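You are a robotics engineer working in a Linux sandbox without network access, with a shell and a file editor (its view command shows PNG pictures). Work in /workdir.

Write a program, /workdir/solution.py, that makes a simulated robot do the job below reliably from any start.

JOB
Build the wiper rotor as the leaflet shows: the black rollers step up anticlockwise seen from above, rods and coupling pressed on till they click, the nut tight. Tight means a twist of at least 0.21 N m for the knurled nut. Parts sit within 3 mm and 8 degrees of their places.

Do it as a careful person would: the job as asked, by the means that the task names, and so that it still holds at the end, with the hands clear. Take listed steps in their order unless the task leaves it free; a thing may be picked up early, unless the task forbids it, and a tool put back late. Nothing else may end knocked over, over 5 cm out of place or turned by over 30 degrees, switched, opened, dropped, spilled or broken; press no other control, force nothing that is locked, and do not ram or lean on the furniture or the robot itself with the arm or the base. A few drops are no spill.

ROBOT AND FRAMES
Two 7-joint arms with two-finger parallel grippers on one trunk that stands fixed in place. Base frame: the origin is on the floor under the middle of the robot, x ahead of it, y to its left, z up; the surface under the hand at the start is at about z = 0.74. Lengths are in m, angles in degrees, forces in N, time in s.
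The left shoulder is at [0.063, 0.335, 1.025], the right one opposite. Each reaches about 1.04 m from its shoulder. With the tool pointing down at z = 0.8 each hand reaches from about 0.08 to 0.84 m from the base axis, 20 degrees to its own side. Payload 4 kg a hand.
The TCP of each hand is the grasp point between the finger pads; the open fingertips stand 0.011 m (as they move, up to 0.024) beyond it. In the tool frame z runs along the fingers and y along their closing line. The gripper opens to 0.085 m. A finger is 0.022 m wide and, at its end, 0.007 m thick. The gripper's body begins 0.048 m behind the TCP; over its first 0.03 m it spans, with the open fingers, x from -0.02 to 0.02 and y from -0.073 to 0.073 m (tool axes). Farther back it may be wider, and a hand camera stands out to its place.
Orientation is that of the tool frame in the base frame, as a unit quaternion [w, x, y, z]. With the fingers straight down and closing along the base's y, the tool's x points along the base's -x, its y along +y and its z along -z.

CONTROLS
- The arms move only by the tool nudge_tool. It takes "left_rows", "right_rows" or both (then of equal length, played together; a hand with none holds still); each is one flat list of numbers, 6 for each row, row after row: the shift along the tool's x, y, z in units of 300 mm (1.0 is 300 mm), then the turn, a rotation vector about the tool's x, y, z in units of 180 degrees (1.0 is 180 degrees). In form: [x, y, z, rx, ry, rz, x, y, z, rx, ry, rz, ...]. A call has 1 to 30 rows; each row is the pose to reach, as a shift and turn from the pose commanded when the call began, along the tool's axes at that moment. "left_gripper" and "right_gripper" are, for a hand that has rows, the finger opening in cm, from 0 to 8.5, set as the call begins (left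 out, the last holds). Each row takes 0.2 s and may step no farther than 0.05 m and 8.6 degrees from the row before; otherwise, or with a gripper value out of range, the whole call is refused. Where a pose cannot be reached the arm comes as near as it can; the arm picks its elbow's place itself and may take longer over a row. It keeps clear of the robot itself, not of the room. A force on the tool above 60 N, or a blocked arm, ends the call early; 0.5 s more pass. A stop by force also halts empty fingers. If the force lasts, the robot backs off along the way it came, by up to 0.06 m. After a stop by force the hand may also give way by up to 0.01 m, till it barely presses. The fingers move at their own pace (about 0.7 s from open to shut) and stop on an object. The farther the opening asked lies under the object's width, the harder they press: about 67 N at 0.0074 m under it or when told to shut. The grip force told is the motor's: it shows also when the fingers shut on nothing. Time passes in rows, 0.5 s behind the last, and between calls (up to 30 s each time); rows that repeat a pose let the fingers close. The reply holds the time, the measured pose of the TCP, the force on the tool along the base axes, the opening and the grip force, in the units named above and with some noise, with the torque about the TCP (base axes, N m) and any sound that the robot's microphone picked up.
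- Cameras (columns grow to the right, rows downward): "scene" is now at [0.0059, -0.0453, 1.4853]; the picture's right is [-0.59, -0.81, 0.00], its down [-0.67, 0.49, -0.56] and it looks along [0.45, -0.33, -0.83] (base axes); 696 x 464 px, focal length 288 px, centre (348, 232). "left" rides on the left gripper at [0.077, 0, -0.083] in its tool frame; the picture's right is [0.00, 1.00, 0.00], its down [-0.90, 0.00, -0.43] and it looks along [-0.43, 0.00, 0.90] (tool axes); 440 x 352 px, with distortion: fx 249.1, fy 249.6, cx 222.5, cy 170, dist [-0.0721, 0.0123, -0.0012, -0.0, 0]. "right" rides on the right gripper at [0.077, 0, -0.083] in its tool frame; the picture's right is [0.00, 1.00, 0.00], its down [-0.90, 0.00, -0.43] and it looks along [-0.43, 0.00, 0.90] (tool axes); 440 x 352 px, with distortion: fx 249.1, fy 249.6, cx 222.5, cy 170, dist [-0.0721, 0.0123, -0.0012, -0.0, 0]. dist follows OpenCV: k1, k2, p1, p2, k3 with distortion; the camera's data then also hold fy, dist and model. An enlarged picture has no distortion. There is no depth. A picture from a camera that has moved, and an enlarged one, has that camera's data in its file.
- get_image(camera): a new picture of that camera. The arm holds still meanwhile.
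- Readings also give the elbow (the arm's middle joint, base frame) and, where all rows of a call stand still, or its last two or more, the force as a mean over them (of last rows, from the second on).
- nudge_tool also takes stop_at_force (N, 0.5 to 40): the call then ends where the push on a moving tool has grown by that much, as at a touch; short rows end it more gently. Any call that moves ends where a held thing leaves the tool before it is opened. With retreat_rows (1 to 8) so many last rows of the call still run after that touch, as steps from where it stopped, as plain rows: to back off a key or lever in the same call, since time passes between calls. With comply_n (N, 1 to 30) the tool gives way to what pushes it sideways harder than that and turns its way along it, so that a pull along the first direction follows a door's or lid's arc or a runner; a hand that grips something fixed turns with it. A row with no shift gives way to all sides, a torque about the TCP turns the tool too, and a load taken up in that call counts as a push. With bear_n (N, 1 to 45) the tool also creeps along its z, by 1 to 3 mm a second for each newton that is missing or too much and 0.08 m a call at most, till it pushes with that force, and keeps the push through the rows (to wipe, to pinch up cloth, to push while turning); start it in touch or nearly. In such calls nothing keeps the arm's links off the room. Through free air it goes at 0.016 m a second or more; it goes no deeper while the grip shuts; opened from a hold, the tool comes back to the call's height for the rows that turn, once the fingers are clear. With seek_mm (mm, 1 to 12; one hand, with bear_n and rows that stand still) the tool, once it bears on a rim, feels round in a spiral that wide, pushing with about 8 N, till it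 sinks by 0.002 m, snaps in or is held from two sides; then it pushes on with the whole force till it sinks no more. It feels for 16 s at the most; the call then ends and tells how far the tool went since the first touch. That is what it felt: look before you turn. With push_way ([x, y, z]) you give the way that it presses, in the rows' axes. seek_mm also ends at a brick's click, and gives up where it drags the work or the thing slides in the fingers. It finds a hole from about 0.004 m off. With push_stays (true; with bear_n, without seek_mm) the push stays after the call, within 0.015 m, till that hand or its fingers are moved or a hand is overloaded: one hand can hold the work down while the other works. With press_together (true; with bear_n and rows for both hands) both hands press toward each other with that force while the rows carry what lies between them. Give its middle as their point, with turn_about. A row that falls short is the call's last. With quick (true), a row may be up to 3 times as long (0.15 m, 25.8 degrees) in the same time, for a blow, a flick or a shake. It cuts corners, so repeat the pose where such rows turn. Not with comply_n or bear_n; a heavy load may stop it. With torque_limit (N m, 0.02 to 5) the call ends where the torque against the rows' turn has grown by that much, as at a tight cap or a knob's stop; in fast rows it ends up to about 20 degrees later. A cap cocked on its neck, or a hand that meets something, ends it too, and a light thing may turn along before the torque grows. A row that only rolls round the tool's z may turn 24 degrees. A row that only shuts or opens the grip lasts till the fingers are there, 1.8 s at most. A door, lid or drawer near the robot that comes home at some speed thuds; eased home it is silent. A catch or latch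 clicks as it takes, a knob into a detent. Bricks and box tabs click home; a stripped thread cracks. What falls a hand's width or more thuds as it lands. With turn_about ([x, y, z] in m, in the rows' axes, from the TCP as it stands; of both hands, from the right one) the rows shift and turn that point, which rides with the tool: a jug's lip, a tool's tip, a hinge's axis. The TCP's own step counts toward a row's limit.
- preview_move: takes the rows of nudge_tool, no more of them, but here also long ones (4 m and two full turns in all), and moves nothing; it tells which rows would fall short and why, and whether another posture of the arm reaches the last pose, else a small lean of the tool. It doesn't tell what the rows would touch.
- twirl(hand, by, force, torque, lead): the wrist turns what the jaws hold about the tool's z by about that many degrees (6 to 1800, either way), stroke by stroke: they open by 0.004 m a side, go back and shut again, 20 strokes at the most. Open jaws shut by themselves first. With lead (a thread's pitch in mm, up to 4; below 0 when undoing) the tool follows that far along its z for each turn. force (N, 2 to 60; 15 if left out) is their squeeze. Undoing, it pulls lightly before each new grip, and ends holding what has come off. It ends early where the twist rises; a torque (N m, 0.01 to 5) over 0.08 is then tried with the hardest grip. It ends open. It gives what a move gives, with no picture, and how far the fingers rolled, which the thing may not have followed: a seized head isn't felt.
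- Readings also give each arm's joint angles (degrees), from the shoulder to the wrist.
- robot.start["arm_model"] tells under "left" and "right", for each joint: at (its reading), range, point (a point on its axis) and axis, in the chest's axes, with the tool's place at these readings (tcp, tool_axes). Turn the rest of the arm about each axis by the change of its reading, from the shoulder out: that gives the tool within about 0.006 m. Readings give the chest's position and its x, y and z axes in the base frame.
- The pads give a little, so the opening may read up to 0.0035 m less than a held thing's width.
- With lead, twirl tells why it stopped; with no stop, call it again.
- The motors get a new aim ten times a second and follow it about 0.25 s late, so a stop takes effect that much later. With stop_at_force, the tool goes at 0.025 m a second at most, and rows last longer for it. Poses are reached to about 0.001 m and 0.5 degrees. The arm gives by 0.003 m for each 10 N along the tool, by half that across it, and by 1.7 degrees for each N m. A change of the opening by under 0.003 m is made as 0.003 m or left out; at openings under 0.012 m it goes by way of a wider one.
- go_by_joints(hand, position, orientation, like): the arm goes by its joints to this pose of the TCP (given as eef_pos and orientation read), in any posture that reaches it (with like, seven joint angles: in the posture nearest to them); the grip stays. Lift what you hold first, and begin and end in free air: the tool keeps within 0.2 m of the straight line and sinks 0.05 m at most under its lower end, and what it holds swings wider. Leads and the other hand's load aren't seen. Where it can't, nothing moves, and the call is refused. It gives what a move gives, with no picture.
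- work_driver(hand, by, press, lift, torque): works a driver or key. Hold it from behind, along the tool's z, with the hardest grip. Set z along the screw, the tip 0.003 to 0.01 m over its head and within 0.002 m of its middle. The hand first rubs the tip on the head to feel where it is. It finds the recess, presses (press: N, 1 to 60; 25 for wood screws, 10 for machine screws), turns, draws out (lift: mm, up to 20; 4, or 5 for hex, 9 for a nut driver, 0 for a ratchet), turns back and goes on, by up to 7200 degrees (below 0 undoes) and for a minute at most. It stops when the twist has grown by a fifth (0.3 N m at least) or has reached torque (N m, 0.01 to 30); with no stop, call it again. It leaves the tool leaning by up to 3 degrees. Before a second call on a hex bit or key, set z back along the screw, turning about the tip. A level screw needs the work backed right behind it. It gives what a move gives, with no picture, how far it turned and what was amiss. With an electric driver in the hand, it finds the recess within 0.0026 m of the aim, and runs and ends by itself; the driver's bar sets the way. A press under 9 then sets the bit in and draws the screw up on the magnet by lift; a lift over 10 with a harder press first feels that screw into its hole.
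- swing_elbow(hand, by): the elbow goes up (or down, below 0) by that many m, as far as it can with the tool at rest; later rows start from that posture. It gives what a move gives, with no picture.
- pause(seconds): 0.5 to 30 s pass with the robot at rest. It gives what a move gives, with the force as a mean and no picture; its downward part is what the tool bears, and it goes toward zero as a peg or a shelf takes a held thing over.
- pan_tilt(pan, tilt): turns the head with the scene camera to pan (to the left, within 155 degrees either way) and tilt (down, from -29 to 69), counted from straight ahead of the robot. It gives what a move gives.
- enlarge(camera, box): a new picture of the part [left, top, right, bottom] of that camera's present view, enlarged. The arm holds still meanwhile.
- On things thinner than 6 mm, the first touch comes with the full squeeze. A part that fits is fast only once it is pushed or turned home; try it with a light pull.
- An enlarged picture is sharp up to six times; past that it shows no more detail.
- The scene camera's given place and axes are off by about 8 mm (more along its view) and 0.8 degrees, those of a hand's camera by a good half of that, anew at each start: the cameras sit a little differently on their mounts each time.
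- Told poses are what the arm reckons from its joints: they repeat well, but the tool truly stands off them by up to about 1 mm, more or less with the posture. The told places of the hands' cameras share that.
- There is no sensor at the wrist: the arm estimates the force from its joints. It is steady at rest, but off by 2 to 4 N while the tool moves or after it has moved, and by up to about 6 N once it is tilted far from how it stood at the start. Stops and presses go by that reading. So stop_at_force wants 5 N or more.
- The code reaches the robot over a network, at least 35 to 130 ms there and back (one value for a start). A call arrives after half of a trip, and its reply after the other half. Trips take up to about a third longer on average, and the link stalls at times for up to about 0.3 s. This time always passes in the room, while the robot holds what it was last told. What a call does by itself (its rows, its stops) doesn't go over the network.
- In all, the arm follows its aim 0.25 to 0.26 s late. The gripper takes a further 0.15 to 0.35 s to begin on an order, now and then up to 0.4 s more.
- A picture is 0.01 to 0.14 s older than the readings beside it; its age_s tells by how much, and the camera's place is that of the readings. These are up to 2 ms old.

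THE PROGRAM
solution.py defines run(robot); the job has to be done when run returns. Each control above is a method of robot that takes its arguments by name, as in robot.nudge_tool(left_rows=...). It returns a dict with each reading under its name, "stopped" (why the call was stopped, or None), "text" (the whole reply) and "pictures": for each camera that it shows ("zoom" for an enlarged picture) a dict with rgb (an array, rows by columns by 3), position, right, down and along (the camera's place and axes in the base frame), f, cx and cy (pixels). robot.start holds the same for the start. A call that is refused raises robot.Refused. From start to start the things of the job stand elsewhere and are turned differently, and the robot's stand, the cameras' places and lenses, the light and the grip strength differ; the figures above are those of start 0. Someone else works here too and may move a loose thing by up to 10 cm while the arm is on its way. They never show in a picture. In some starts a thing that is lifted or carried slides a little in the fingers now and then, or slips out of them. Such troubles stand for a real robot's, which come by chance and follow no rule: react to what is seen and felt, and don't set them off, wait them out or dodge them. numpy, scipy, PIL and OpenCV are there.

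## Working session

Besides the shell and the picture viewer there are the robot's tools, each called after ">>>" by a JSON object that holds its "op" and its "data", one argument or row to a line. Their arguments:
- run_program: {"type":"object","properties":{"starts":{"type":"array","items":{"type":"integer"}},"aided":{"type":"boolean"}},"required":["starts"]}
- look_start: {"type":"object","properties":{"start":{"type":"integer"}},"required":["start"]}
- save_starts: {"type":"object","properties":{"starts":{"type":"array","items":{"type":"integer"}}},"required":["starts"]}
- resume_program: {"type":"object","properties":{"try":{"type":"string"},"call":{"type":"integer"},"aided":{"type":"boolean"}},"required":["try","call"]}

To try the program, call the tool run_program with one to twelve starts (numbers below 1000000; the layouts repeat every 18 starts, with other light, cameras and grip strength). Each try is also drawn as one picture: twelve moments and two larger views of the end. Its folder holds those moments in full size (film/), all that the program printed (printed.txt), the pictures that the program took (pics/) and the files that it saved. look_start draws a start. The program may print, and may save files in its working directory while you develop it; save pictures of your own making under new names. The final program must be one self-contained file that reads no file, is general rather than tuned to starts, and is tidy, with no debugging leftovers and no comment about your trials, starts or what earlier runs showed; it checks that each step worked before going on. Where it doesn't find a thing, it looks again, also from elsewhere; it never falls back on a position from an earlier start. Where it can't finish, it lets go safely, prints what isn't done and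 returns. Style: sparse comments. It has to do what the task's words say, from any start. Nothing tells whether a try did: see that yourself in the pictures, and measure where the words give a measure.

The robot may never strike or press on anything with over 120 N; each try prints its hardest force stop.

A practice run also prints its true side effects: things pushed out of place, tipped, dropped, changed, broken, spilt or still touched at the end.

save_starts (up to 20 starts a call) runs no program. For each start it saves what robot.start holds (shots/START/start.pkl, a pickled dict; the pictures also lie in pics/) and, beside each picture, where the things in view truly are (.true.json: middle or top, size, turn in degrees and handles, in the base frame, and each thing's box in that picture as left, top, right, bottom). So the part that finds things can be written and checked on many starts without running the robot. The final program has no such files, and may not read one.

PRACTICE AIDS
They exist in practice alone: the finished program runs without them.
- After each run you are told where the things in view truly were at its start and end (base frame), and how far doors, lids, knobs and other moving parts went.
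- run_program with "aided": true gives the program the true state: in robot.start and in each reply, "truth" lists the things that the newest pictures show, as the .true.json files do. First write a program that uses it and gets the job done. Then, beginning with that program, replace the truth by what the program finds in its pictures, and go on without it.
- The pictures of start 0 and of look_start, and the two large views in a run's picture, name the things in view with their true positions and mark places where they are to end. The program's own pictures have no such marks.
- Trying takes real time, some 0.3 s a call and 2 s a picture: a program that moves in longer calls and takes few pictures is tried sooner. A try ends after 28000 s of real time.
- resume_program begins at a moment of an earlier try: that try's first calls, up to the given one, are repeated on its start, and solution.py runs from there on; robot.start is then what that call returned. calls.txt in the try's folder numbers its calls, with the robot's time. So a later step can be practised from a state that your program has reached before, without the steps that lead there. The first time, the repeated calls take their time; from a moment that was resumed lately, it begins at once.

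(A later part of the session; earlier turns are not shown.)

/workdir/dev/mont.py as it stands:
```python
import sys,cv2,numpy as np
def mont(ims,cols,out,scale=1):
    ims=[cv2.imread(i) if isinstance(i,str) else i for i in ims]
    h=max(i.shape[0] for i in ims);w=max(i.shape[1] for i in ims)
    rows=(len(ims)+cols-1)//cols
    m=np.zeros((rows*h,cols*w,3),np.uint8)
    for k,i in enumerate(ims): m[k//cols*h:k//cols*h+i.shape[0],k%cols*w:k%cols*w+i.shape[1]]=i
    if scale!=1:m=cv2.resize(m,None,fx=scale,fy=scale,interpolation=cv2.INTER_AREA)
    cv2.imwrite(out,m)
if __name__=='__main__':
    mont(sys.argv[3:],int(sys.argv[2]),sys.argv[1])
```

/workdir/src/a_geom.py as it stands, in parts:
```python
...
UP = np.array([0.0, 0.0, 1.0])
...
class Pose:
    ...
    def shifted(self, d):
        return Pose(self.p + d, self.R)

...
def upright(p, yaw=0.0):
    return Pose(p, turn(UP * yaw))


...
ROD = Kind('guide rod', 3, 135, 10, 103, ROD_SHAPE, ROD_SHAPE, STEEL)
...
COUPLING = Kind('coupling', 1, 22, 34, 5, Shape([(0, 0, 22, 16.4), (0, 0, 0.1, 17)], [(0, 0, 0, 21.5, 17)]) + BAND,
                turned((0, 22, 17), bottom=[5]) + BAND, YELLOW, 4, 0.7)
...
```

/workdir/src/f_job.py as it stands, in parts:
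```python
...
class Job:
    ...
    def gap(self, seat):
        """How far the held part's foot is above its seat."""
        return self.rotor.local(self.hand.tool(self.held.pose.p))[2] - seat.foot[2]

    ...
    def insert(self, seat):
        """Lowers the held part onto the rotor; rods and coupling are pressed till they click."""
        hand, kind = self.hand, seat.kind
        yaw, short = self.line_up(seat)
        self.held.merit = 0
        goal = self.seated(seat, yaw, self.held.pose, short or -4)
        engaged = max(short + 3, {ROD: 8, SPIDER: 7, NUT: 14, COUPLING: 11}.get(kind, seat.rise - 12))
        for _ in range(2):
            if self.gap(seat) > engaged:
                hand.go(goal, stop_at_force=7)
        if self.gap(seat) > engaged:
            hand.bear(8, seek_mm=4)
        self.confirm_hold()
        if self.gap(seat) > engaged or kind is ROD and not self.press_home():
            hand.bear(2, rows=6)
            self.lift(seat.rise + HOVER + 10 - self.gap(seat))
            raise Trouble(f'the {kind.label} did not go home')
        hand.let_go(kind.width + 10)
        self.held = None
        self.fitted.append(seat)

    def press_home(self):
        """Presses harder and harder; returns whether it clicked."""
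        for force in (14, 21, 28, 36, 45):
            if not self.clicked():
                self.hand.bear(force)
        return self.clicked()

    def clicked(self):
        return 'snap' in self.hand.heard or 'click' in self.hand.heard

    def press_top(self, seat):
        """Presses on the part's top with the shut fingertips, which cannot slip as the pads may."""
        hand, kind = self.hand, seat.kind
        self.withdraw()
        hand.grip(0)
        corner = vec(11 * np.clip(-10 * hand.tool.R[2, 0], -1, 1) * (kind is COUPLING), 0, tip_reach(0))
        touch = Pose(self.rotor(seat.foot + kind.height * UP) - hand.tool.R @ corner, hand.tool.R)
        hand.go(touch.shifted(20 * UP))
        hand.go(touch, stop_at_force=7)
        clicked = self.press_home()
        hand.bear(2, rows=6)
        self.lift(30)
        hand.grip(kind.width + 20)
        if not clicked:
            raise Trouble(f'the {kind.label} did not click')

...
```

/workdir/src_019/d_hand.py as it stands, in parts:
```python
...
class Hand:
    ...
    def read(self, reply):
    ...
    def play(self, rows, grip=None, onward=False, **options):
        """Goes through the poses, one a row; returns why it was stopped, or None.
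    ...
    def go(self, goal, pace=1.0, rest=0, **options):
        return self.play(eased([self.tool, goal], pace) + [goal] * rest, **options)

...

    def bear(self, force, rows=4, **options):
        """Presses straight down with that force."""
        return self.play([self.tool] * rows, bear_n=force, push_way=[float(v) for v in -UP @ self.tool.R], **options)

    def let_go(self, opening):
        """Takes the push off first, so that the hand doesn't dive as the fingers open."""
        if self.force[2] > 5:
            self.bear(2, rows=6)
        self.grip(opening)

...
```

View /tmp/m.png

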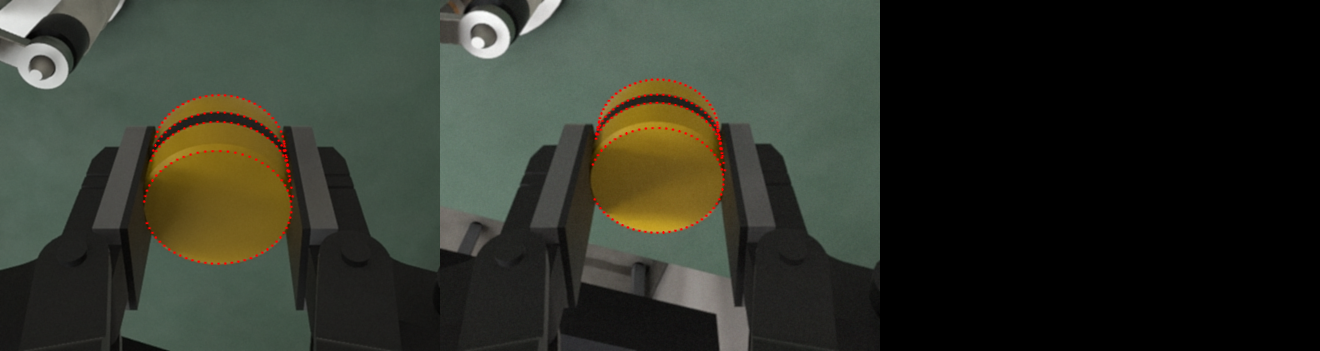

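```bash
cd /workdir && python - <<'EOF'
p='src/d_hand.py';s=open(p).read()
s=s.replace('''    def bear(self, force, rows=4, **options):
        """Presses straight down with that force."""
        return self.play([self.tool] * rows, bear_n=force, push_way=[float(v) for v in -UP @ self.tool.R], **options)

    def let_go(self, opening):
        """Takes the push off first, so that the hand doesn't dive as the fingers open."""
        if self.force[2] > 5:
            self.bear(2, rows=6)
''','''    def bear(self, force, rows=(), **options):
        """Presses straight down with that force."""
        return self.play(rows or [self.tool] * 4, bear_n=force, push_way=[float(v) for v in -UP @ self.tool.R], **options)

    def unload(self):
        self.bear(2, [self.tool] * 6)

    def let_go(self, opening):
        """Takes the push off first, so that the hand doesn't dive as the fingers open."""
        if self.force[2] > 5:
            self.unload()
''')
open(p,'w').write(s)
p='src/f_job.py';s=open(p).read()
s=s.replace("hand.bear(2, rows=6)","hand.unload()")
s=s.replace("NUT: 14, COUPLING: 11}.get(kind, seat.rise - 12))","NUT: 14, COUPLING: 10}.get(kind, seat.rise - 12))")
s=s.replace('''                hand.go(goal, stop_at_force=7)
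        if self.gap(seat) > engaged:
''','''                hand.go(goal, stop_at_force=7)
        if kind is COUPLING:
            self.press(kind, 10)
        if self.gap(seat) > engaged:
''')
s=s.replace("kind is ROD and not self.press_home():","kind is ROD and not self.press_home(kind):")
s=s.replace('''    def press_home(self):
        """Presses harder and harder; returns whether it clicked."""
        for force in (14, 21, 28, 36, 45):
            if not self.clicked():
                self.hand.bear(force)
''','''    def press(self, kind, force):
        """Bears down; the coupling, which jams under a plain push, is twisted to and fro meanwhile."""
        twists = (-6, -12, -6, 0, 6, 12, 6, 0) * (kind is COUPLING)
        self.hand.bear(force, [upright(self.rotor.p, a) * self.hand.tool.shifted(-self.rotor.p) for a in twists])

    def press_home(self, kind):
        """Presses harder and harder; returns whether it clicked."""
        for force in (14, 19, 25, 31, 38, 44):
            if not self.clicked():
                self.press(kind, force)
''')
s=s.replace("clicked = self.press_home()","clicked = self.press_home(kind)")
open(p,'w').write(s)
EOF
grep -n 'PRINT\|^== \|examine\|round\|  grasp\|  turn\|landing' runs/021_start13/log.txt | cut -c1-230 | sed -n '8,60p'
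```

```text
115:== thrust ring on rod A cpu 14
116:  grasp [ 632.4 -177.9  740. ] [  3.6 190.    6. ]
142:== thrust ring on rod B cpu 16
143:  grasp [ 553.1 -313.2  740. ] [  2.6 180.    0. ]
168:== thrust ring on rod C cpu 18
169:  grasp [ 348.8 -241.9  740. ] [  3.9 200.    0. ]
183:PRINT thrust ring on rod C: the move was cut short
215:jump<travel<examine t=302.1 [ 466.5 -328.2  958.8] F [ 0.   0.6 -1. ] w 85.1 g 0  [ 1 25  1 92  0 73  0]
216:jump<travel<examine t=305.6 [ 430.3 -380.8  958.9] F [-0.7  0.5 -0.5] w 85.1 g 0  [-13  18   2 103 -10  66 -50]
217:jump<travel<examine t=311.7 [ 429.7 -276.9  958.5] F [-0.8 -0.7 -0.6] w 85.1 g 0  [ 15  18   0 103   9  65  51]
233:  examine thrust ring 90 [ 411.3 -328.8  751. ] 1.00 views 52 55 -> None
234:jump<travel<examine t=317.8 [340.5  95.8 958.7] F [ 0.6 -0.5  1. ] w 85.1 g 0  [56 39 -2 68  1 83 -1]
235:jump<travel<examine t=321.5 [363.8  37.2 958.9] F [ 0.4 -0.1 -0.6] w 85.1 g 0  [ 45  30   0  83  -9  72 -55]
236:jump<travel<examine t=327.9 [277.2  94.1 958.5] F [ 0.4 -1.2  1.2] w 85.1 g 0  [67 31 -3 82 10 73 54]
252:  examine thrust ring 90 [310.5  49.3 751. ] 0.61 views 55 58 -> None
253:  round top s0(449,-308,1.0) distr0(403,-484,1.0) knurl0(655,-490,1.0) white0(392,-157,1.0) white0(513,-31,1.0) coupl0(718,-204,1.0) white0(621,-33,1.0) white0(628,-87,1.0) white0(391,-24,1.0) white0(742,38,1.0) black0(530,27,
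254:  grasp [ 408.9 -320.7  740. ] [inf  0.  0.]
255:  grasp [ 408.9 -320.7  740. ] [inf  0.  0.]
267:  round top s0(449,-309,1.0) distr0(403,-484,1.0) knurl0(656,-489,1.0) white0(393,-156,1.0) white0(513,-30,1.0) white0(390,-24,1.0) white0(628,-86,1.0) coupl0(717,-205,1.0) white0(621,-32,1.0) white0(742,38,1.0) black0(384,-10
268:  grasp [ 407.3 -322.   740. ] [inf  0.  0.]
269:  grasp [ 407.3 -322.   740. ] [inf  0.  0.]
270:PRINT thrust ring on rod C: no thrust ring is to be had
271:  grasp [ 407.3 -322.   740. ] [inf  0.  0.]
272:  grasp [ 407.3 -322.   740. ] [inf  0.  0.]
284:  round top s0(448,-308,1.0) distr0(403,-483,1.0) knurl0(655,-490,1.0) white0(514,-31,1.0) white0(392,-157,1.0) coupl0(718,-204,1.0) white0(621,-32,1.0) white0(628,-87,1.0) white0(391,-24,1.0) white0(742,38,1.0) black0(529,28,
285:  grasp [ 408.2 -321.   740. ] [inf  0.  0.]
286:  grasp [ 408.2 -321.   740. ] [inf  0.  0.]
287:PRINT thrust ring on rod C: no thrust ring is to be had
288:  grasp [ 408.2 -321.   740. ] [inf  0.  0.]
289:  grasp [ 408.2 -321.   740. ] [inf  0.  0.]
301:  round top s0(449,-308,1.0) distr0(403,-484,1.0) knurl0(656,-489,1.0) white0(392,-157,1.0) coupl0(718,-205,1.0) white0(513,-31,1.0) white0(390,-25,1.0) white0(620,-33,1.0) white0(628,-86,1.0) white0(742,38,1.0) black0(384,-10
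302:  grasp [ 409.1 -321.2  740. ] [inf  0.  0.]
303:  grasp [ 409.1 -321.2  740. ] [inf  0.  0.]
304:PRINT thrust ring on rod C: no thrust ring is to be had
305:  grasp [ 409.1 -321.2  740. ] [inf  0.  0.]
306:  grasp [ 409.1 -321.2  740. ] [inf  0.  0.]
341:jump<travel<examine t=572.8 [ 464.8 -318.2  958.4] F [-1.1 -1.2  1.3] w 85.1 g 0  [ 2 25  0 92  0 73  0]
342:jump<travel<examine t=576.3 [ 429.  -371.8  958.6] F [-0.7  0.2 -0.1] w 85.1 g 0  [-13  18   1 103  -9  65 -50]
343:jump<travel<examine t=582.4 [ 426.7 -267.4  958.4] F [-0.1 -1.3 -0.4] w 85.1 g 0  [ 16  18  -1 103   9  65  50]
359:  examine thrust ring 90 [ 409.3 -320.2  750.9] 1.00 views 130 133 -> None
360:jump<travel<examine t=589.4 [515.4  87.2 958.4] F [ 0.5 -0.8  0.7] w 85.1 g 0  [ 43  58   1  29  -1 103   0]
361:jump<travel<examine t=593.3 [523.9  23.7 958.6] F [-1.2  0.8 -0.1] w 85.1 g 0  [ 33  45   0  55  -9  85 -59]
362:jump<travel<examine t=600.1 [454.  100.4 958.2] F [ 0.9 -1.1  0.3] w 85.1 g 0  [51 45 -2 55 10 85 58]
378:  examine thrust ring 90 [475.1  49.5 751. ] 0.70 views 133 136 -> None
379:jump<travel<examine t=606.7 [339.   95.8 958.7] F [ 0.  -0.4  0.3] w 85.1 g 0  [57 38  0 68  0 83  0]
380:jump<travel<examine t=610.4 [362.8  36.6 958.5] F [ 0.1 -0.6 -0.7] w 85.1 g 0  [ 45  30   0  83  -9  72 -55]
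381:jump<travel<examine t=616.9 [275.9  93.9 958.9] F [ 0.2 -0.1  1. ] w 85.1 g 0  [66 31 -3 83 10 72 54]
397:  examine thrust ring 90 [309.   49.7 751. ] 0.61 views 136 139 -> None
398:  round top s0(449,-308,1.0) distr0(403,-484,1.0) knurl0(655,-490,1.0) white0(513,-31,1.0) white0(391,-157,1.0) white0(390,-25,1.0) coupl0(718,-205,1.0) white0(628,-86,1.0) white0(620,-33,1.0) white0(743,38,1.0) black0(529,28,
399:PRINT thrust ring on rod C: no thrust ring is to be had
431:jump<travel<examine t=681.7 [ 466.4 -327.5  958.7] F [-0.1 -0.3  0.5] w 85.1 g 0  [ 1 25  1 92  0 73  0]
432:jump<travel<examine t=685.2 [ 431.1 -379.8  958.6] F [-0.8 -1.2 -0.7] w 85.1 g 0  [-14  18   1 103  -9  65 -50]
433:jump<travel<examine t=691.3 [ 430.1 -276.2  958.3] F [ 0.6 -0.5 -0.5] w 85.1 g 0  [ 14  18  -1 102  10  65  50]
```

View /workdir/runs/021_start13/film.png

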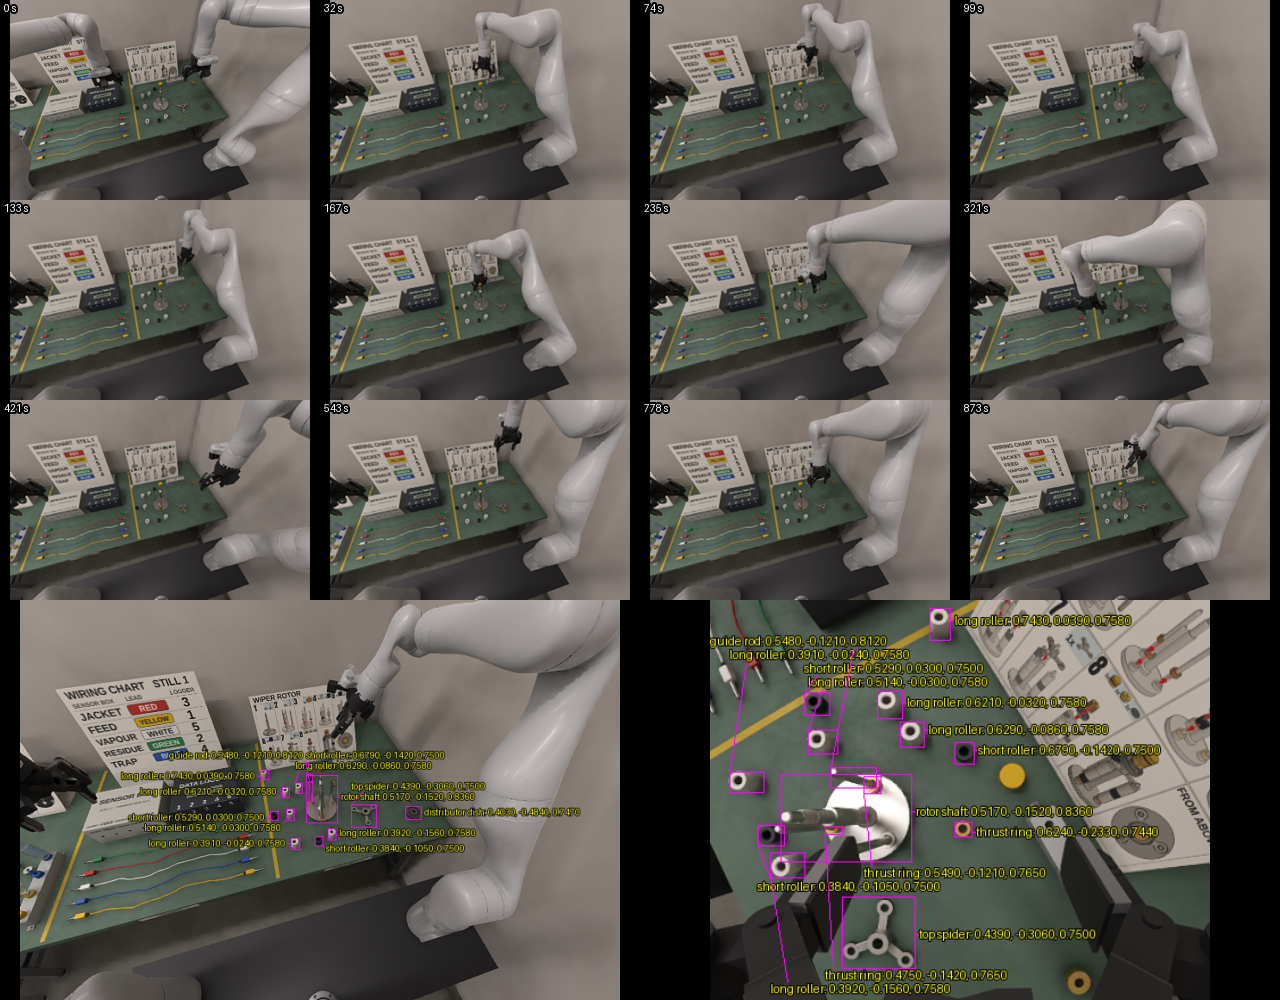

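```bash
cd /workdir && sed -n 168,190p runs/021_start13/log.txt | cut -c1-170; grep -n 'stock\|  round' runs/021_start13/log.txt | sed 's/white[0-9]*([^)]*)//g; s/black[0-9]*([^)]*)//g; s/trim \[[^]]*\]//; s/  */ /g' | cut -c1-220; tail -42 runs/021_start13/log.txt | grep -v 'fit ' | cut -c1-170 | tail -28
```

```text
== thrust ring on rod C cpu 18
  grasp [ 348.8 -241.9  740. ] [  3.9 200.    0. ]
play<go<travel t=215.9 [ 475.4 -141.9  920.2] F [0.2 1.5 1.1] w 36.5 g 0 
jump<travel<pick t=217.2 [ 438.2 -171.5  910. ] F [-1.   0.2  0.4] w 36.5 g 0  [ 23  22   0 106   0  51 -13]
jump<travel<pick t=219.3 [ 348.5 -242.2  812.2] F [-1.1 -0.3  0.1] w 36.5 g 0  [ 16  24  -1 132   1  24   2]
play<go<travel t=220.6 [ 348.4 -241.8  797.3] F [-0.1 -0.2  1.2] w 36.5 g 0 
  [30] fit pick [ 349.1 -241.7  740.7] y -160.0 d [-0.3 -0.1  0.7] [-0. -0. -0.] sup 0.97
play<go<pick t=221.9 [ 349.5 -241.6  777.8] F [ 0.2 -0.2  2.6] w 36.5 g 0 
play<go<take t=223.1 [ 349.2 -241.8  764.5] F [ 0.2 -0.7  0.5] w 36.5 g 0 
play<grip<take t=224.7 [ 349.1 -241.8  764.6] F [ 0.3 -0.7  0.6] w 22.1 g 34 
play<go<lift t=225.9 [ 349.3 -242.1  790.2] F [ 0.4 -0.3 -0.8] w 22.1 g 33 
play<go<travel t=227.2 [ 348.9 -242.   813.4] F [-1.7  0.   1.2] w 22.1 g 33 
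jump<travel<carry t=231.3 [ 349.4 -241.9  813.6] F [-1.2 -0.3  0.9] w 22.1 g 32  [ 15  24  -2 131   2  25  66]
play<go<travel t=233.1 [ 348.9 -242.4  970.6] F [-1.1  0.3  0. ] w 22.1 g 33 
jump<travel<carry t=234.8 [ 441.2 -217.8  977.2] F [-1.1  0.   0.4] w 0.0 g 27 hand): the held thing left the tool; the commanded pose is n heard: thud [ 16  16  -1 100  
PRINT thrust ring on rod C: the move was cut short
play<grip<trace_loss t=236.2 [ 440.8 -217.9  978.1] F [-0.7  0.4  1.8] w 32.0 g 0 
play<go<travel t=237.6 [ 440.8 -217.9  978.1] F [-0.8  0.3  1.9] w 85.1 g 0 
jump<travel<survey t=243.7 [ 319.8 -170.  1119.8] F [0.2 0.6 1.2] w 85.1 g 0  [ 30  -6  -5  99   4  80 -36]
jump<travel<survey t=245.7 [ 470.2 -169.9 1120. ] F [ 0.6 -0.8  1.3] w 85.1 g 0  [ 24  12   1  80   3  81 -24]
jump<travel<survey t=248.3 [ 620.  -169.7 1119.6] F [-0.7 -0.3  0.7] w 85.1 g 0  [ 18  33   2  48   1  92 -16]
  stock True trim [ 0.4  3.7  1.7  0.1  0.  -0.2] top s(449,-308,1.0) white(392,-156,1.0) knurl(656,-489,1.0) white(628,-86,1.0) white(391,-24,1.0) white(513,-31,1.0) whi
jump<travel<survey t=257.9 [ 600.4   30.4 1119.8] F [-0.8 -1.6  1.4] w 85.1 g 0  [ 37  48   3  19   2 104 -34]
21: stock True guide(724,-284,1.0) guide(724,-344,1.0) guide(725,-404,1.0) top s(449,-309,1.0) distr(404,-484,1.0) thrus(632,-177,1.0) thrus(348,-241,1.0) knurl(656,-490,1.0) thrus(553,-313,1.0) coupl(718,-204,1.0) 
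189: stock True top s(449,-308,1.0) knurl(656,-489,1.0) distr(403,-485,1.0) coupl(718,-204,1.0) thrus(407,-322,0.6)
196: stock True top s(449,-308,1.0) distr(403,-484,1.0) knurl(655,-490,1.0) coupl(718,-204,1.0) thrus(408,-320,0.8)
253: round top s0(449,-308,1.0) distr0(403,-484,1.0) knurl0(655,-490,1.0) coupl0(718,-204,1.0) thrus0(408,-320,0.8)
259: stock False top s(449,-309,1.0) distr(403,-484,1.0) knurl(656,-490,1.0) coupl(717,-205,1.0) 
266: stock True top s(449,-309,1.0) distr(403,-484,1.0) knurl(656,-489,1.0) coupl(717,-205,1.0) thrus(407,-322,0.8) 
267: round top s0(449,-309,1.0) distr0(403,-484,1.0) knurl0(656,-489,1.0) coupl0(717,-205,1.0) thrus0(407,-322,0.8)
276: stock False top s(449,-309,1.0) knurl(656,-489,1.0) distr(404,-485,1.0) coupl(718,-204,1.0) 
283: stock True top s(448,-308,1.0) distr(403,-483,1.0) knurl(655,-490,1.0) coupl(718,-204,1.0) thrus(408,-321,0.7) 
284: round top s0(448,-308,1.0) distr0(403,-483,1.0) knurl0(655,-490,1.0) coupl0(718,-204,1.0) thrus0(408,-321,0.7)
293: stock False top s(449,-308,1.0) distr(403,-484,1.0) knurl(656,-489,1.0) coupl(718,-205,1.0) 
300: stock True top s(449,-308,1.0) distr(403,-484,1.0) knurl(656,-489,1.0) coupl(718,-205,1.0) thrus(409,-321,0.7) 
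301: round top s0(449,-308,1.0) distr0(403,-484,1.0) knurl0(656,-489,1.0) coupl0(718,-205,1.0) thrus0(409,-321,0.7)
310: stock False top s(449,-308,1.0) knurl(656,-490,1.0) distr(404,-484,1.0) coupl(718,-205,1.0) 
317: stock False top s(449,-308,1.0) distr(403,-484,1.0) knurl(655,-490,1.0) coupl(718,-205,1.0) 
398: round top s0(449,-308,1.0) distr0(403,-484,1.0) knurl0(655,-490,1.0) coupl0(718,-205,1.0) 
403: stock True top s(449,-309,1.0) knurl(656,-489,1.0) distr(403,-485,1.0) coupl(718,-204,1.0) thrus(407,-322,0.6)
410: stock True top s(449,-309,1.0) distr(403,-484,1.0) knurl(655,-490,1.0) coupl(718,-204,1.0) thrus(407,-322,0.6) 
450: round top s0(449,-309,1.0) distr0(403,-484,1.0) knurl0(655,-490,1.0) coupl0(718,-204,1.0) thrus0(407,-322,0.6)
469: stock True top s(451,-308,1.0) thrus(435,-275,1.0) knurl(656,-489,1.0) distr(404,-484,1.0) coupl(718,-204,1.0) 
476: stock True top s(451,-308,1.0) distr(403,-484,1.0) knurl(656,-489,1.0) thrus(435,-274,1.0) coupl(718,-204,1.0) 
520: round top s0(451,-308,1.0) distr0(403,-484,1.0) knurl0(656,-489,1.0) coupl0(718,-204,1.0) thrus0(435,-275,1.0)
play<travel<carry t=824.7 [ 432.5 -268.7  827.1] F [0.1 0.7 1.8] w 21.1 g 32 
play<travel<carry t=826.2 [ 431.7 -269.   826.9] F [-2.2 -0.9  1.7] w 21.1 g 33 
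play<travel<carry t=827.6 [ 432.1 -267.9  827.9] F [-1.   0.3  1.4] w 21.1 g 33 
play<travel<carry t=829.0 [ 432.2 -268.6  827.8] F [-2.6 -0.5  3.3] w 21.1 g 33 
play<travel<carry t=830.4 [ 432.7 -268.5  827.3] F [-1.3 -0.7  1.8] w 21.1 g 33 
play<travel<carry t=833.2 [ 433.7 -262.9  831.5] F [-2.3  0.1  0.5] w 21.1 g 33 3 (right hand): the arm was blocked (upper arm on something 
PRINT thrust ring on rod C: the move was cut short
play<travel<carry t=834.9 [ 433.7 -262.2  831.4] F [-1.9  1.3  2.2] w 21.1 g 32 3 (right hand): the arm was blocked (upper arm on something 
PRINT thrust ring on rod C: the move was cut short
play<travel<carry t=837.5 [ 432.  -240.5  835.2] F [-1.   0.   1.7] w 21.1 g 32 3 (right hand): the arm was blocked (upper arm on something 
PRINT thrust ring on rod C: the move was cut short
play<travel<carry t=839.0 [ 432.5 -237.   835. ] F [-0.9  0.8  2. ] w 21.1 g 33 
play<travel<carry t=840.4 [ 432.2 -232.9  837.1] F [-1.1  1.3  1.2] w 21.1 g 33 3 (right hand): the arm was blocked (upper arm on something 
PRINT thrust ring on rod C: the move was cut short
PRINT Stopped: thrust ring on rod C keeps failing. Not done: thrust ring on rod C, black roller in layer 1 of rod A, white roller in layer 1 of rod B, white roller in lay
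  landing 0 (array([ 622.2, -239. ,  768.4]), array([ 25. ,  43.3, -86.6]))
play<travel<put_down t=845.6 [ 445.4 -236.5  850.1] F [-2.1 -0.1  0.3] w 21.1 g 33 
play<travel<put_down t=847.5 [ 527.6 -236.   918.4] F [-1.  -0.8  0.9] w 21.1 g 33 
play<travel<put_down t=849.4 [ 595.  -237.4  867.8] F [-1.5  1.1  0.2] w 21.1 g 33 
play<travel<put_down t=850.8 [ 608.2 -238.3  854.5] F [-2.7 -0.2  0.5] w 21.1 g 33 
play<travel<put_down t=852.1 [ 622.8 -238.9  826.1] F [-2.  -0.3  1.4] w 21.1 g 32 
play<go<travel t=853.3 [ 621.4 -239.2  793.9] F [-1.4  1.   1.3] w 21.1 g 33 
play<go<put_down t=855.0 [ 622.9 -239.1  769. ] F [-0.9  0.1  1.1] w 21.1 g 33 
play<grip<let_go t=856.9 [ 622.6 -239.1  769. ] F [-0.8  1.7  1.3] w 36.5 g 0 
play<go<lift t=858.4 [ 622.5 -239.3  819.1] F [-1.8  0.4  0.9] w 36.5 g 0 
play<go<lift t=859.5 [ 622.9 -238.9  843.8] F [-1.2 -0.1  1. ] w 36.5 g 0 
play<go<travel t=861.3 [ 622.6 -238.9  859.4] F [-3.1  1.1 -0.1] w 84.8 g 0 
jump<travel<stand_back t=872.8 [ 622.8 -238.4 1031.1] F [-2.2  0.3  0.2] w 84.8 g 0  [ -6  27  -2  82 -30  61  77]
```

```bash
cd /workdir && sed -n '450,468p;520,560p' runs/021_start13/log.txt | grep -v 'fit settle' | cut -c1-200; python dev/mont.py /tmp/m.png 3 runs/021_start13/o04[0-5].jpg; sed -n 218,232p runs/021_start13/log.txt | cut -c1-120
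```

```text
  round top s0(449,-309,1.0) distr0(403,-484,1.0) knurl0(655,-490,1.0) white0(392,-157,1.0) white0(513,-30,1.0) coupl0(718,-204,1.0) white0(391,-24,1.0) white0(620,-32,1.0) white0(628,-86,1.0) white0(
  grasp [ 407.2 -322.9  740. ] [  6.8 256.   18. ]
  grasp [ 407.2 -322.9  740. ] [  6.8 256.   18. ]
play<go<travel t=698.6 [ 429.9 -275.7  958.7] F [ 0.7 -0.5 -0.4] w 36.5 g 0 
jump<travel<pick t=700.7 [ 407.1 -322.8  803.9] F [ 0.2 -0.6  0.1] w 36.5 g 0  [ 15  34   0 118  25  40  40]
  [182] fit pick [ 408.9 -318.5  740. ] y -104.0 d [-0.3  0.2  0. ] [-0. -0. -0.] sup 0.71
play<go<pick t=702.0 [ 409.1 -317.8  779.7] F [ 0.4 -1.1  0.8] w 36.5 g 0 
play<go<take t=703.2 [ 409.  -318.8  765.8] F [ 0.4 -0.8  0.5] w 36.5 g 0 
play<grip<take t=704.9 [ 408.9 -318.7  766.3] F [-1.3 -1.6  2.1] w 22.7 g 32 
play<go<lift t=706.1 [ 408.2 -318.4  791.2] F [-0.6 -0.9 -0.7] w 22.7 g 32 
play<go<travel t=707.5 [ 409.3 -318.3  822.7] F [ 0.  -1.9  0.1] w 22.7 g 32 
jump<travel<carry t=712.7 [ 407.8 -318.1  822.4] F [-1.1  0.6 -0.4] w 22.7 g 32  [-12  31   1 118 -26  42 -46]
play<go<travel t=714.0 [ 408.1 -318.6  905.9] F [-0.2 -0.4  0.7] w 0.0 g 24 4 (right hand): the held thing left the tool; the commanded 
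PRINT thrust ring on rod C: the move was cut short
play<grip<trace_loss t=716.0 [ 407.7 -318.7  905.8] F [-2.1 -0.4  0. ] w 32.0 g 0 
play<go<travel t=717.8 [ 407.7 -318.7  905.8] F [-2.2 -0.4 -0.1] w 84.8 g 0 
jump<travel<survey t=720.5 [ 320.4 -169.5 1120.6] F [ 0.3 -0.1  1.2] w 85.1 g 0  [ 34  -6  -2  99   4  81 -36]
jump<travel<survey t=722.6 [ 470.4 -170.4 1120.1] F [-1.5  0.   0.3] w 85.1 g 0  [ 23  12   0  80   3  81 -24]
jump<travel<survey t=725.1 [ 620.3 -169.9 1119.5] F [-0.9 -0.1  0.5] w 84.8 g 0  [ 18  33   2  48   1  92 -16]
  round top s0(451,-308,1.0) distr0(403,-484,1.0) knurl0(656,-489,1.0) white0(513,-31,1.0) white0(392,-157,1.0) coupl0(718,-204,1.0) white0(391,-24,1.0) white0(628,-86,1.0) white0(621,-32,1.0) white0(
  grasp [ 435.2 -275.7  739.7] [  9.1 108.  -39. ]
  grasp [ 435.2 -275.7  739.7] [  9.1 108.  -39. ]
play<go<travel t=796.8 [ 446.4 -220.3  958.5] F [-0.3 -1.8 -0.3] w 36.5 g 0 
jump<travel<pick t=804.7 [ 437.6 -251.4  859. ] F [-0.3 -0.8  2.1] w 36.5 g 0  [ 26  20   3 131  49  19 -89]
jump<travel<pick t=808.6 [ 432.4 -267.1  805.7] F [ 1.  -1.5  1.4] w 36.5 g 0  [  40   42    2  116   49   49 -152]
play<go<travel t=809.6 [ 432.8 -268.5  798.3] F [ 0.8 -1.9  1.3] w 36.5 g 0 
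  [222] fit pick [ 435.4 -275.8  740.5] y 108.0 d [-0.2 -0.2  0.8] [-0.  0. -0.] sup 0.94
play<go<pick t=811.0 [ 433.  -267.1  779.5] F [ 1.2 -1.7  1.3] w 36.5 g 0 
play<go<take t=812.2 [ 432.6 -268.   766.2] F [ 1.8 -1.8  2.3] w 36.5 g 0 
play<grip<take t=813.8 [ 432.4 -268.1  766.3] F [ 1.9 -1.7  2.2] w 21.1 g 33 
play<go<lift t=815.0 [ 432.2 -268.4  791.6] F [ 0.3 -2.7  0.9] w 21.1 g 33 
play<go<travel t=816.5 [ 432.1 -268.6  826. ] F [-0.1 -1.3  0.2] w 21.1 g 34 
jump<travel<carry t=821.4 [ 432.4 -268.8  827.1] F [-2.  -0.7  1.6] w 21.1 g 33  [  16   24   -5  142  127   18 -147]
jump<travel<carry t=823.3 [ 432.6 -268.   827.6] F [-0.8 -0.5  1.9] w 21.1 g 33  [   1   24  -14  142  143   15 -148]
play<travel<carry t=824.7 [ 432.5 -268.7  827.1] F [0.1 0.7 1.8] w 21.1 g 32 
play<travel<carry t=826.2 [ 431.7 -269.   826.9] F [-2.2 -0.9  1.7] w 21.1 g 33 
play<travel<carry t=827.6 [ 432.1 -267.9  827.9] F [-1.   0.3  1.4] w 21.1 g 33 
play<travel<carry t=829.0 [ 432.2 -268.6  827.8] F [-2.6 -0.5  3.3] w 21.1 g 33 
play<travel<carry t=830.4 [ 432.7 -268.5  827.3] F [-1.3 -0.7  1.8] w 21.1 g 33 
play<travel<carry t=833.2 [ 433.7 -262.9  831.5] F [-2.3  0.1  0.5] w 21.1 g 33 3 (right hand): the arm was blocked (upper arm on something 
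PRINT thrust ring on rod C: the move was cut short
play<travel<carry t=834.9 [ 433.7 -262.2  831.4] F [-1.9  1.3  2.2] w 21.1 g 32 3 (right hand): the arm was blocked (upper arm on something 
PRINT thrust ring on rod C: the move was cut short
play<travel<carry t=837.5 [ 432.  -240.5  835.2] F [-1.   0.   1.7] w 21.1 g 32 3 (right hand): the arm was blocked (upper arm on something 
PRINT thrust ring on rod C: the move was cut short
play<travel<carry t=839.0 [ 432.5 -237.   835. ] F [-0.9  0.8  2. ] w 21.1 g 33 
play<travel<carry t=840.4 [ 432.2 -232.9  837.1] F [-1.1  1.3  1.2] w 21.1 g 33 3 (right hand): the arm was blocked (upper arm on something 
PRINT thrust ring on rod C: the move was cut short
PRINT Stopped: thrust ring on rod C keeps failing. Not done: thrust ring on rod C, black roller in layer 1 of rod A, white roller in layer 1 of rod B, white roller in layer 1 of rod C, white roller in
  landing 0 (array([ 622.2, -239. ,  768.4]), array([ 25. ,  43.3, -86.6]))
play<travel<put_down t=845.6 [ 445.4 -236.5  850.1] F [-2.1 -0.1  0.3] w 21.1 g 33 
play<travel<put_down t=847.5 [ 527.6 -236.   918.4] F [-1.  -0.8  0.9] w 21.1 g 33 
play<travel<put_down t=849.4 [ 595.  -237.4  867.8] F [-1.5  1.1  0.2] w 21.1 g 33 
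play<travel<put_down t=850.8 [ 608.2 -238.3  854.5] F [-2.7 -0.2  0.5] w 21.1 g 33 
play<travel<put_down t=852.1 [ 622.8 -238.9  826.1] F [-2.  -0.3  1.4] w 21.1 g 32 
play<go<travel t=853.3 [ 621.4 -239.2  793.9] F [-1.4  1.   1.3] w 21.1 g 33 
play<go<put_down t=855.0 [ 622.9 -239.1  769. ] F [-0.9  0.1  1.1] w 21.1 g 33 
play<grip<let_go t=856.9 [ 622.6 -239.1  769. ] F [-0.8  1.7  1.3] w 36.5 g 0 
play<go<lift t=858.4 [ 622.5 -239.3  819.1] F [-1.8  0.4  0.9] w 36.5 g 0 
play<go<lift t=859.5 [ 622.9 -238.9  843.8] F [-1.2 -0.1  1. ] w 36.5 g 0 
  [49] fit settle [ 407.8 -318.8  740.7] y -0.0 d [1.5 0.1 0.7] [ 0.  0. -0.] sup 0.43
  [50] fit settle [ 407.9 -318.8  740.5] y -0.0 d [-0.4  0.   0.5] [-0.  0. -0.] sup 0.37
  [51] fit settle [ 407.9 -318.8  740.5] y -0.0 d [0.5 1.  0.5] [-0.  0. -0.] sup 0.41
  [52] fit settle [ 411.6 -322.4  751. ] y -173.0 d [ 0.  -0.1 -0.2] [-2.  0. -0.] sup 0.50
  [53] fit settle [ 427.  -315.6  750.6] y -169.0 d [0.4 0.1 0.1] [2.1 0.  0. ] sup 0.32
  [54] fit settle [ 425.1 -309.1  750.6] y 167.8 d [0.4 0.8 0. ] [0.5 0.1 0. ] sup 0.16
  [55] fit settle [ 423.2 -321.3  751.2] y -110.2 d [-0.2 -1.5  0.2] [-1.6  0.1 -0. ] sup 0.44
  [56] fit settle [ 400.6 -328.4  750.7] y -155.4 d [ 0.3 -0.6  0. ] [4.8 0.2 0. ] sup 0.32
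  [57] fit settle [ 406.  -330.9  750.7] y 70.0 d [ 0.3 -0.2  0.2] [-2.  -0.1  0. ] sup 0.34
  [58] fit settle [ 422.  -320.7  751.6] y -101.6 d [-0.6 -0.7 -0.4] [-0.8  0.  -0. ] sup 0.58
  [59] fit settle [ 411.8 -328.6  751.3] y 107.9 d [-0.3 -0.2  0.4] [ 0.2 -0.1 -0. ] sup 0.35
  [60] fit settle [ 407.8 -330.3  751. ] y -90.7 d [0.  0.5 0. ] [1.3 0.  0. ] sup 0.33
  [61] fit settle [ 417.2 -320.8  751.3] y 152.8 d [-0.3  0.   0.2] [ 0.5 -0.  -0. ] sup 0.48
  [62] fit settle [ 411.8 -328.6  751.2] y -69.5 d [-0.2 -0.   0.4] [0.9 0.  0. ] sup 0.31
  [63] fit settle [ 411.  -323.8  751.3] y 110.8 d [-0.3 -0.1  0.2] [ 0.4 -0.  -0. ] sup 0.35
```

View /tmp/m.png

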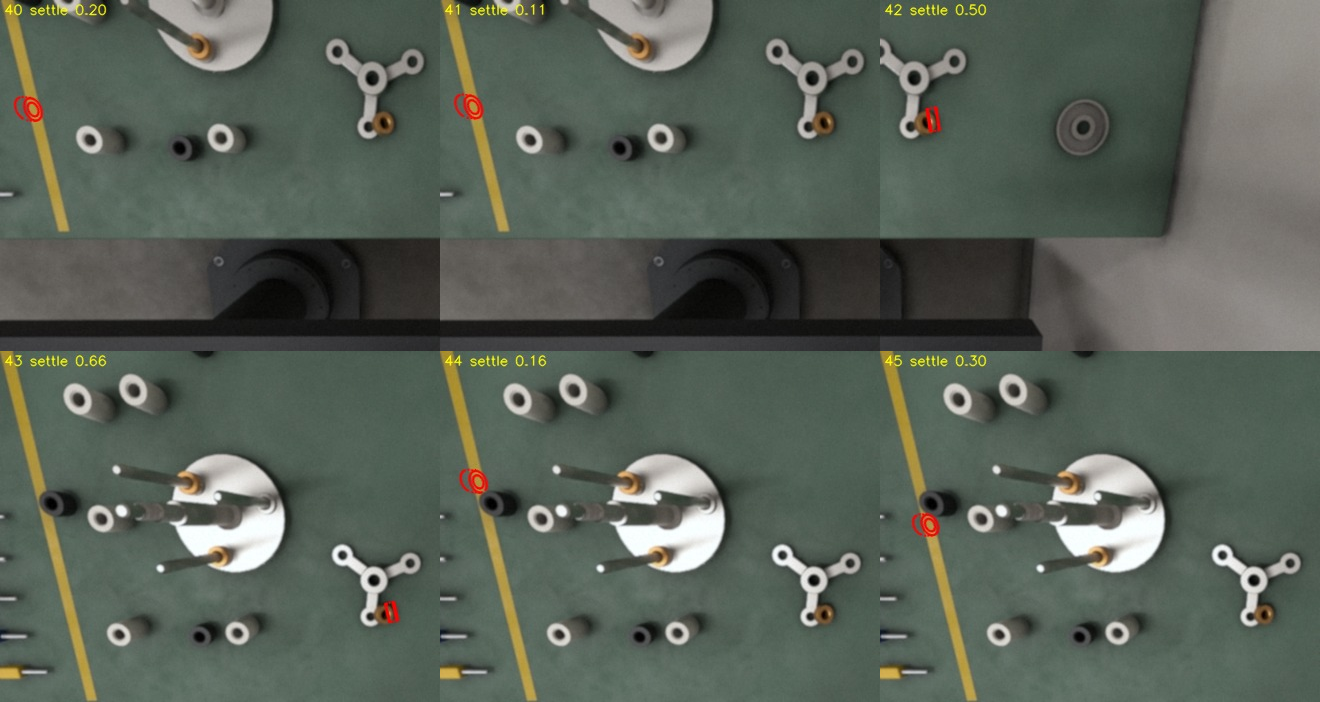

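```bash
cd /workdir; grep -c 'play<travel<' runs/02[01]*/log.txt; grep -h 'arm was blocked (' runs/02[01]*/log.txt | wc -l; grep -n 'PRINT\|^== \|  examine\|  round\|  grasp\|  turn\|landing\|left the' runs/021_start25/log.txt | sed 's/white[0-9]*([^)]*)//g; s/black[0-9]*([^)]*)//g;s/  */ /g' | cut -c1-250 | sed -n '2,30p'
```

```text
runs/020_start1/log.txt:0
runs/020_start13/log.txt:0
runs/020_start4/log.txt:0
runs/020_start5/log.txt:0
runs/020_start7/log.txt:0
runs/020_start9/log.txt:0
runs/021_start1/log.txt:2
runs/021_start11/log.txt:0
runs/021_start12/log.txt:0
runs/021_start13/log.txt:15
runs/021_start16/log.txt:0
runs/021_start17/log.txt:0
runs/021_start19/log.txt:2
runs/021_start20/log.txt:0
runs/021_start23/log.txt:0
runs/021_start25/log.txt:0
runs/021_start31/log.txt:0
runs/021_start5/log.txt:0
4
22:== guide rod A cpu 10
23: grasp [ 674.2 -183.9 740. ] [ 0. 190. 0.]
42:jump<travel<carry t=74.1 [583.3 -85.6 971. ] F [-0.8 1.4 0.2] w 0.0 g 34 hand): the held thing left the tool; the commanded pose is n heard: thud [ 25 40 0 62 0 78 -25]
43:PRINT guide rod A: the move was cut short
144: examine guide rod 90 [681.1 -18.8 744.7] 0.78 views 39 42 -> (90, array([680.5, -18.9, 744.2]), 95, 90)
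180: examine thrust ring 0 [695.7 -14.2 744.5] 1.00 views 42 45 -> (0, array([694.7, -15.3, 744. ]), -26, 0)
181: round guide0(674,-243,1.0) guide0(674,-303,1.0) distr0(489,-165,1.0) top s0(290,-10,1.0) knurl0(504,-279,1.0) coupl0(342,-333,1.0) thrus0(624,-155,1.0) thrus0(358,109,1.0) guide90(680,-18,1.0) thrus0(694,-15,1.0)
182: grasp [ 674.3 -243.9 740. ] [ 0. 190. 0.]
189:play<go<lift t=210.2 [ 673.6 -244.2 913.2] F [ 0.6 0.3 -0.4] w 0.0 g 34 3 (right hand): the held thing left the tool; the commanded 
190:PRINT guide rod A: the guide rod has left the fingers
279: examine guide rod 90 [682.3 -20.4 745. ] 0.79 views 65 68 -> (90, array([680.6, -18.7, 743.3]), 95, 90)
280: round guide0(674,-303,1.0) distr0(490,-165,1.0) top s0(290,-10,1.0) knurl0(504,-278,1.0) coupl0(342,-333,1.0) thrus0(359,109,1.0) thrus0(624,-155,1.0) thrus0(695,-14,1.0) guide0(673,-244,1.0) guide90(680,-18,1.0)
281: grasp [ 673.6 -244.6 740.1] [ 0. 190. 0.]
307:== guide rod B cpu 93
308: grasp [ 674.4 -303.9 740. ] [ 0.1 180. 0. ]
338:== guide rod C cpu 94
346: examine guide rod 90 [680.6 -18.7 743.3] 1.00 views 76 79 -> (90, array([681.1, -19.1, 744.3]), 95, 90)
347: turn inf None
432: examine guide rod 90 [679.7 -19.9 745.2] 0.63 views 100 103 -> (90, array([680.8, -20.3, 742.8]), 96, 90)
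433: round distr0(489,-165,1.0) top s0(290,-10,1.0) knurl0(504,-278,1.0) coupl0(342,-334,1.0) thrus0(359,109,1.0) thrus0(624,-155,1.0) thrus0(694,-13,1.0) guide90(680,-20,1.0)
444: examine guide rod 90 [680.8 -20.3 742.8] 1.00 views 103 106 -> (90, array([680.4, -19.4, 742.6]), 96, 90)
445: turn inf None
446:PRINT guide rod C: no guide rod is to be had
457: examine guide rod 90 [680.4 -19.4 742.6] 1.00 views 106 109 -> (90, array([680.6, -19.2, 743.9]), 95, 90)
458: turn inf None
548: examine guide rod 90 [679.3 -20.7 745.1] 0.73 views 130 133 -> (90, array([680.6, -19.2, 744.4]), 95, 90)
549: round distr0(489,-165,1.0) top s0(290,-10,1.0) knurl0(504,-278,1.0) coupl0(342,-333,1.0) thrus0(623,-155,1.0) thrus0(358,110,1.0) thrus0(694,-14,1.0) guide90(680,-19,1.0)
560: examine guide rod 90 [680.6 -19.2 744.4] 1.00 views 133 136 -> (90, array([681.2, -20.1, 743.8]), 96, 90)
561: turn inf None
```

View /workdir/runs/021_start25/film.png

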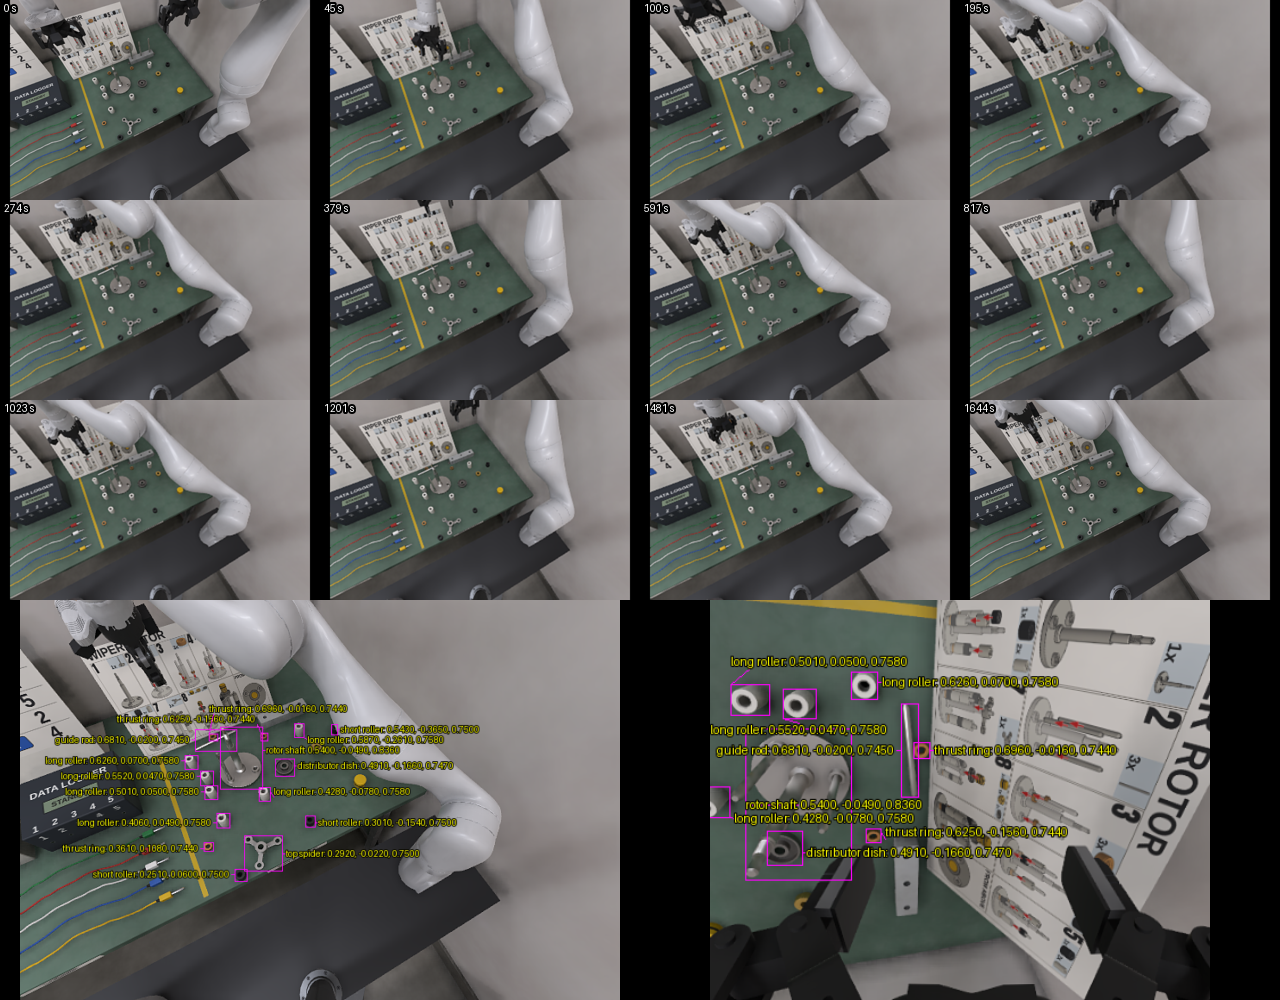

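```bash
cd /workdir && cat dev/slips.py | head -30; python dev/slips.py 17 | cut -c1-200; cat dev/mm.sh; wc -l dev/mock.py
```

```text
import glob,re,sys,numpy as np
for f in sorted(glob.glob('/workdir/runs/0*/log.txt')):
    if f[14:17]<(sys.argv[1] if len(sys.argv)>1 else '014'): continue
    t0=None;name='';n=0
    for l in open(f):
        if l.startswith('=='): name=l[3:].split(' cpu')[0]
        m=re.match(r'(\S+) t=([\d.]+) \[([^\]]*)\] F \[[^\]]*\] w ([\d.]+) g (\d+)',l)
        if not m: continue
        t=float(m[2]);p=np.array(m[3].split(),float)
        if re.search(r'grip<(take|pick)',m[1]) and int(m[5])>5: t0,path,last,prev,n=t,0,p,(0,0),n+1;w=m[4];continue
        if t0 is not None:
            path+=np.linalg.norm(p-last);last=p
            if 'left the tool' in l: print(f[14:26],'pick',n,name[:30],m[1][:24],'t %.1f..%.1f path %.0f..%.0f z %.0f'%(prev[0],t-t0,prev[1],path,p[2]-740),'w',w,'thud'*('thud' in l));t0=None
            else: prev=(t-t0,path)
#!/bin/bash
# mm.sh "start [faults]" ... : runs the mock two at a time
export OMP_NUM_THREADS=1 OPENBLAS_NUM_THREADS=1; cd /workdir
printf '%s\n' "$@" | xargs -P2 -I{} bash -c 'python dev/mock.py {} 2>&1 | cut -c1-170 | uniq -c | tail -${N:-12}'
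188 dev/mock.py
```

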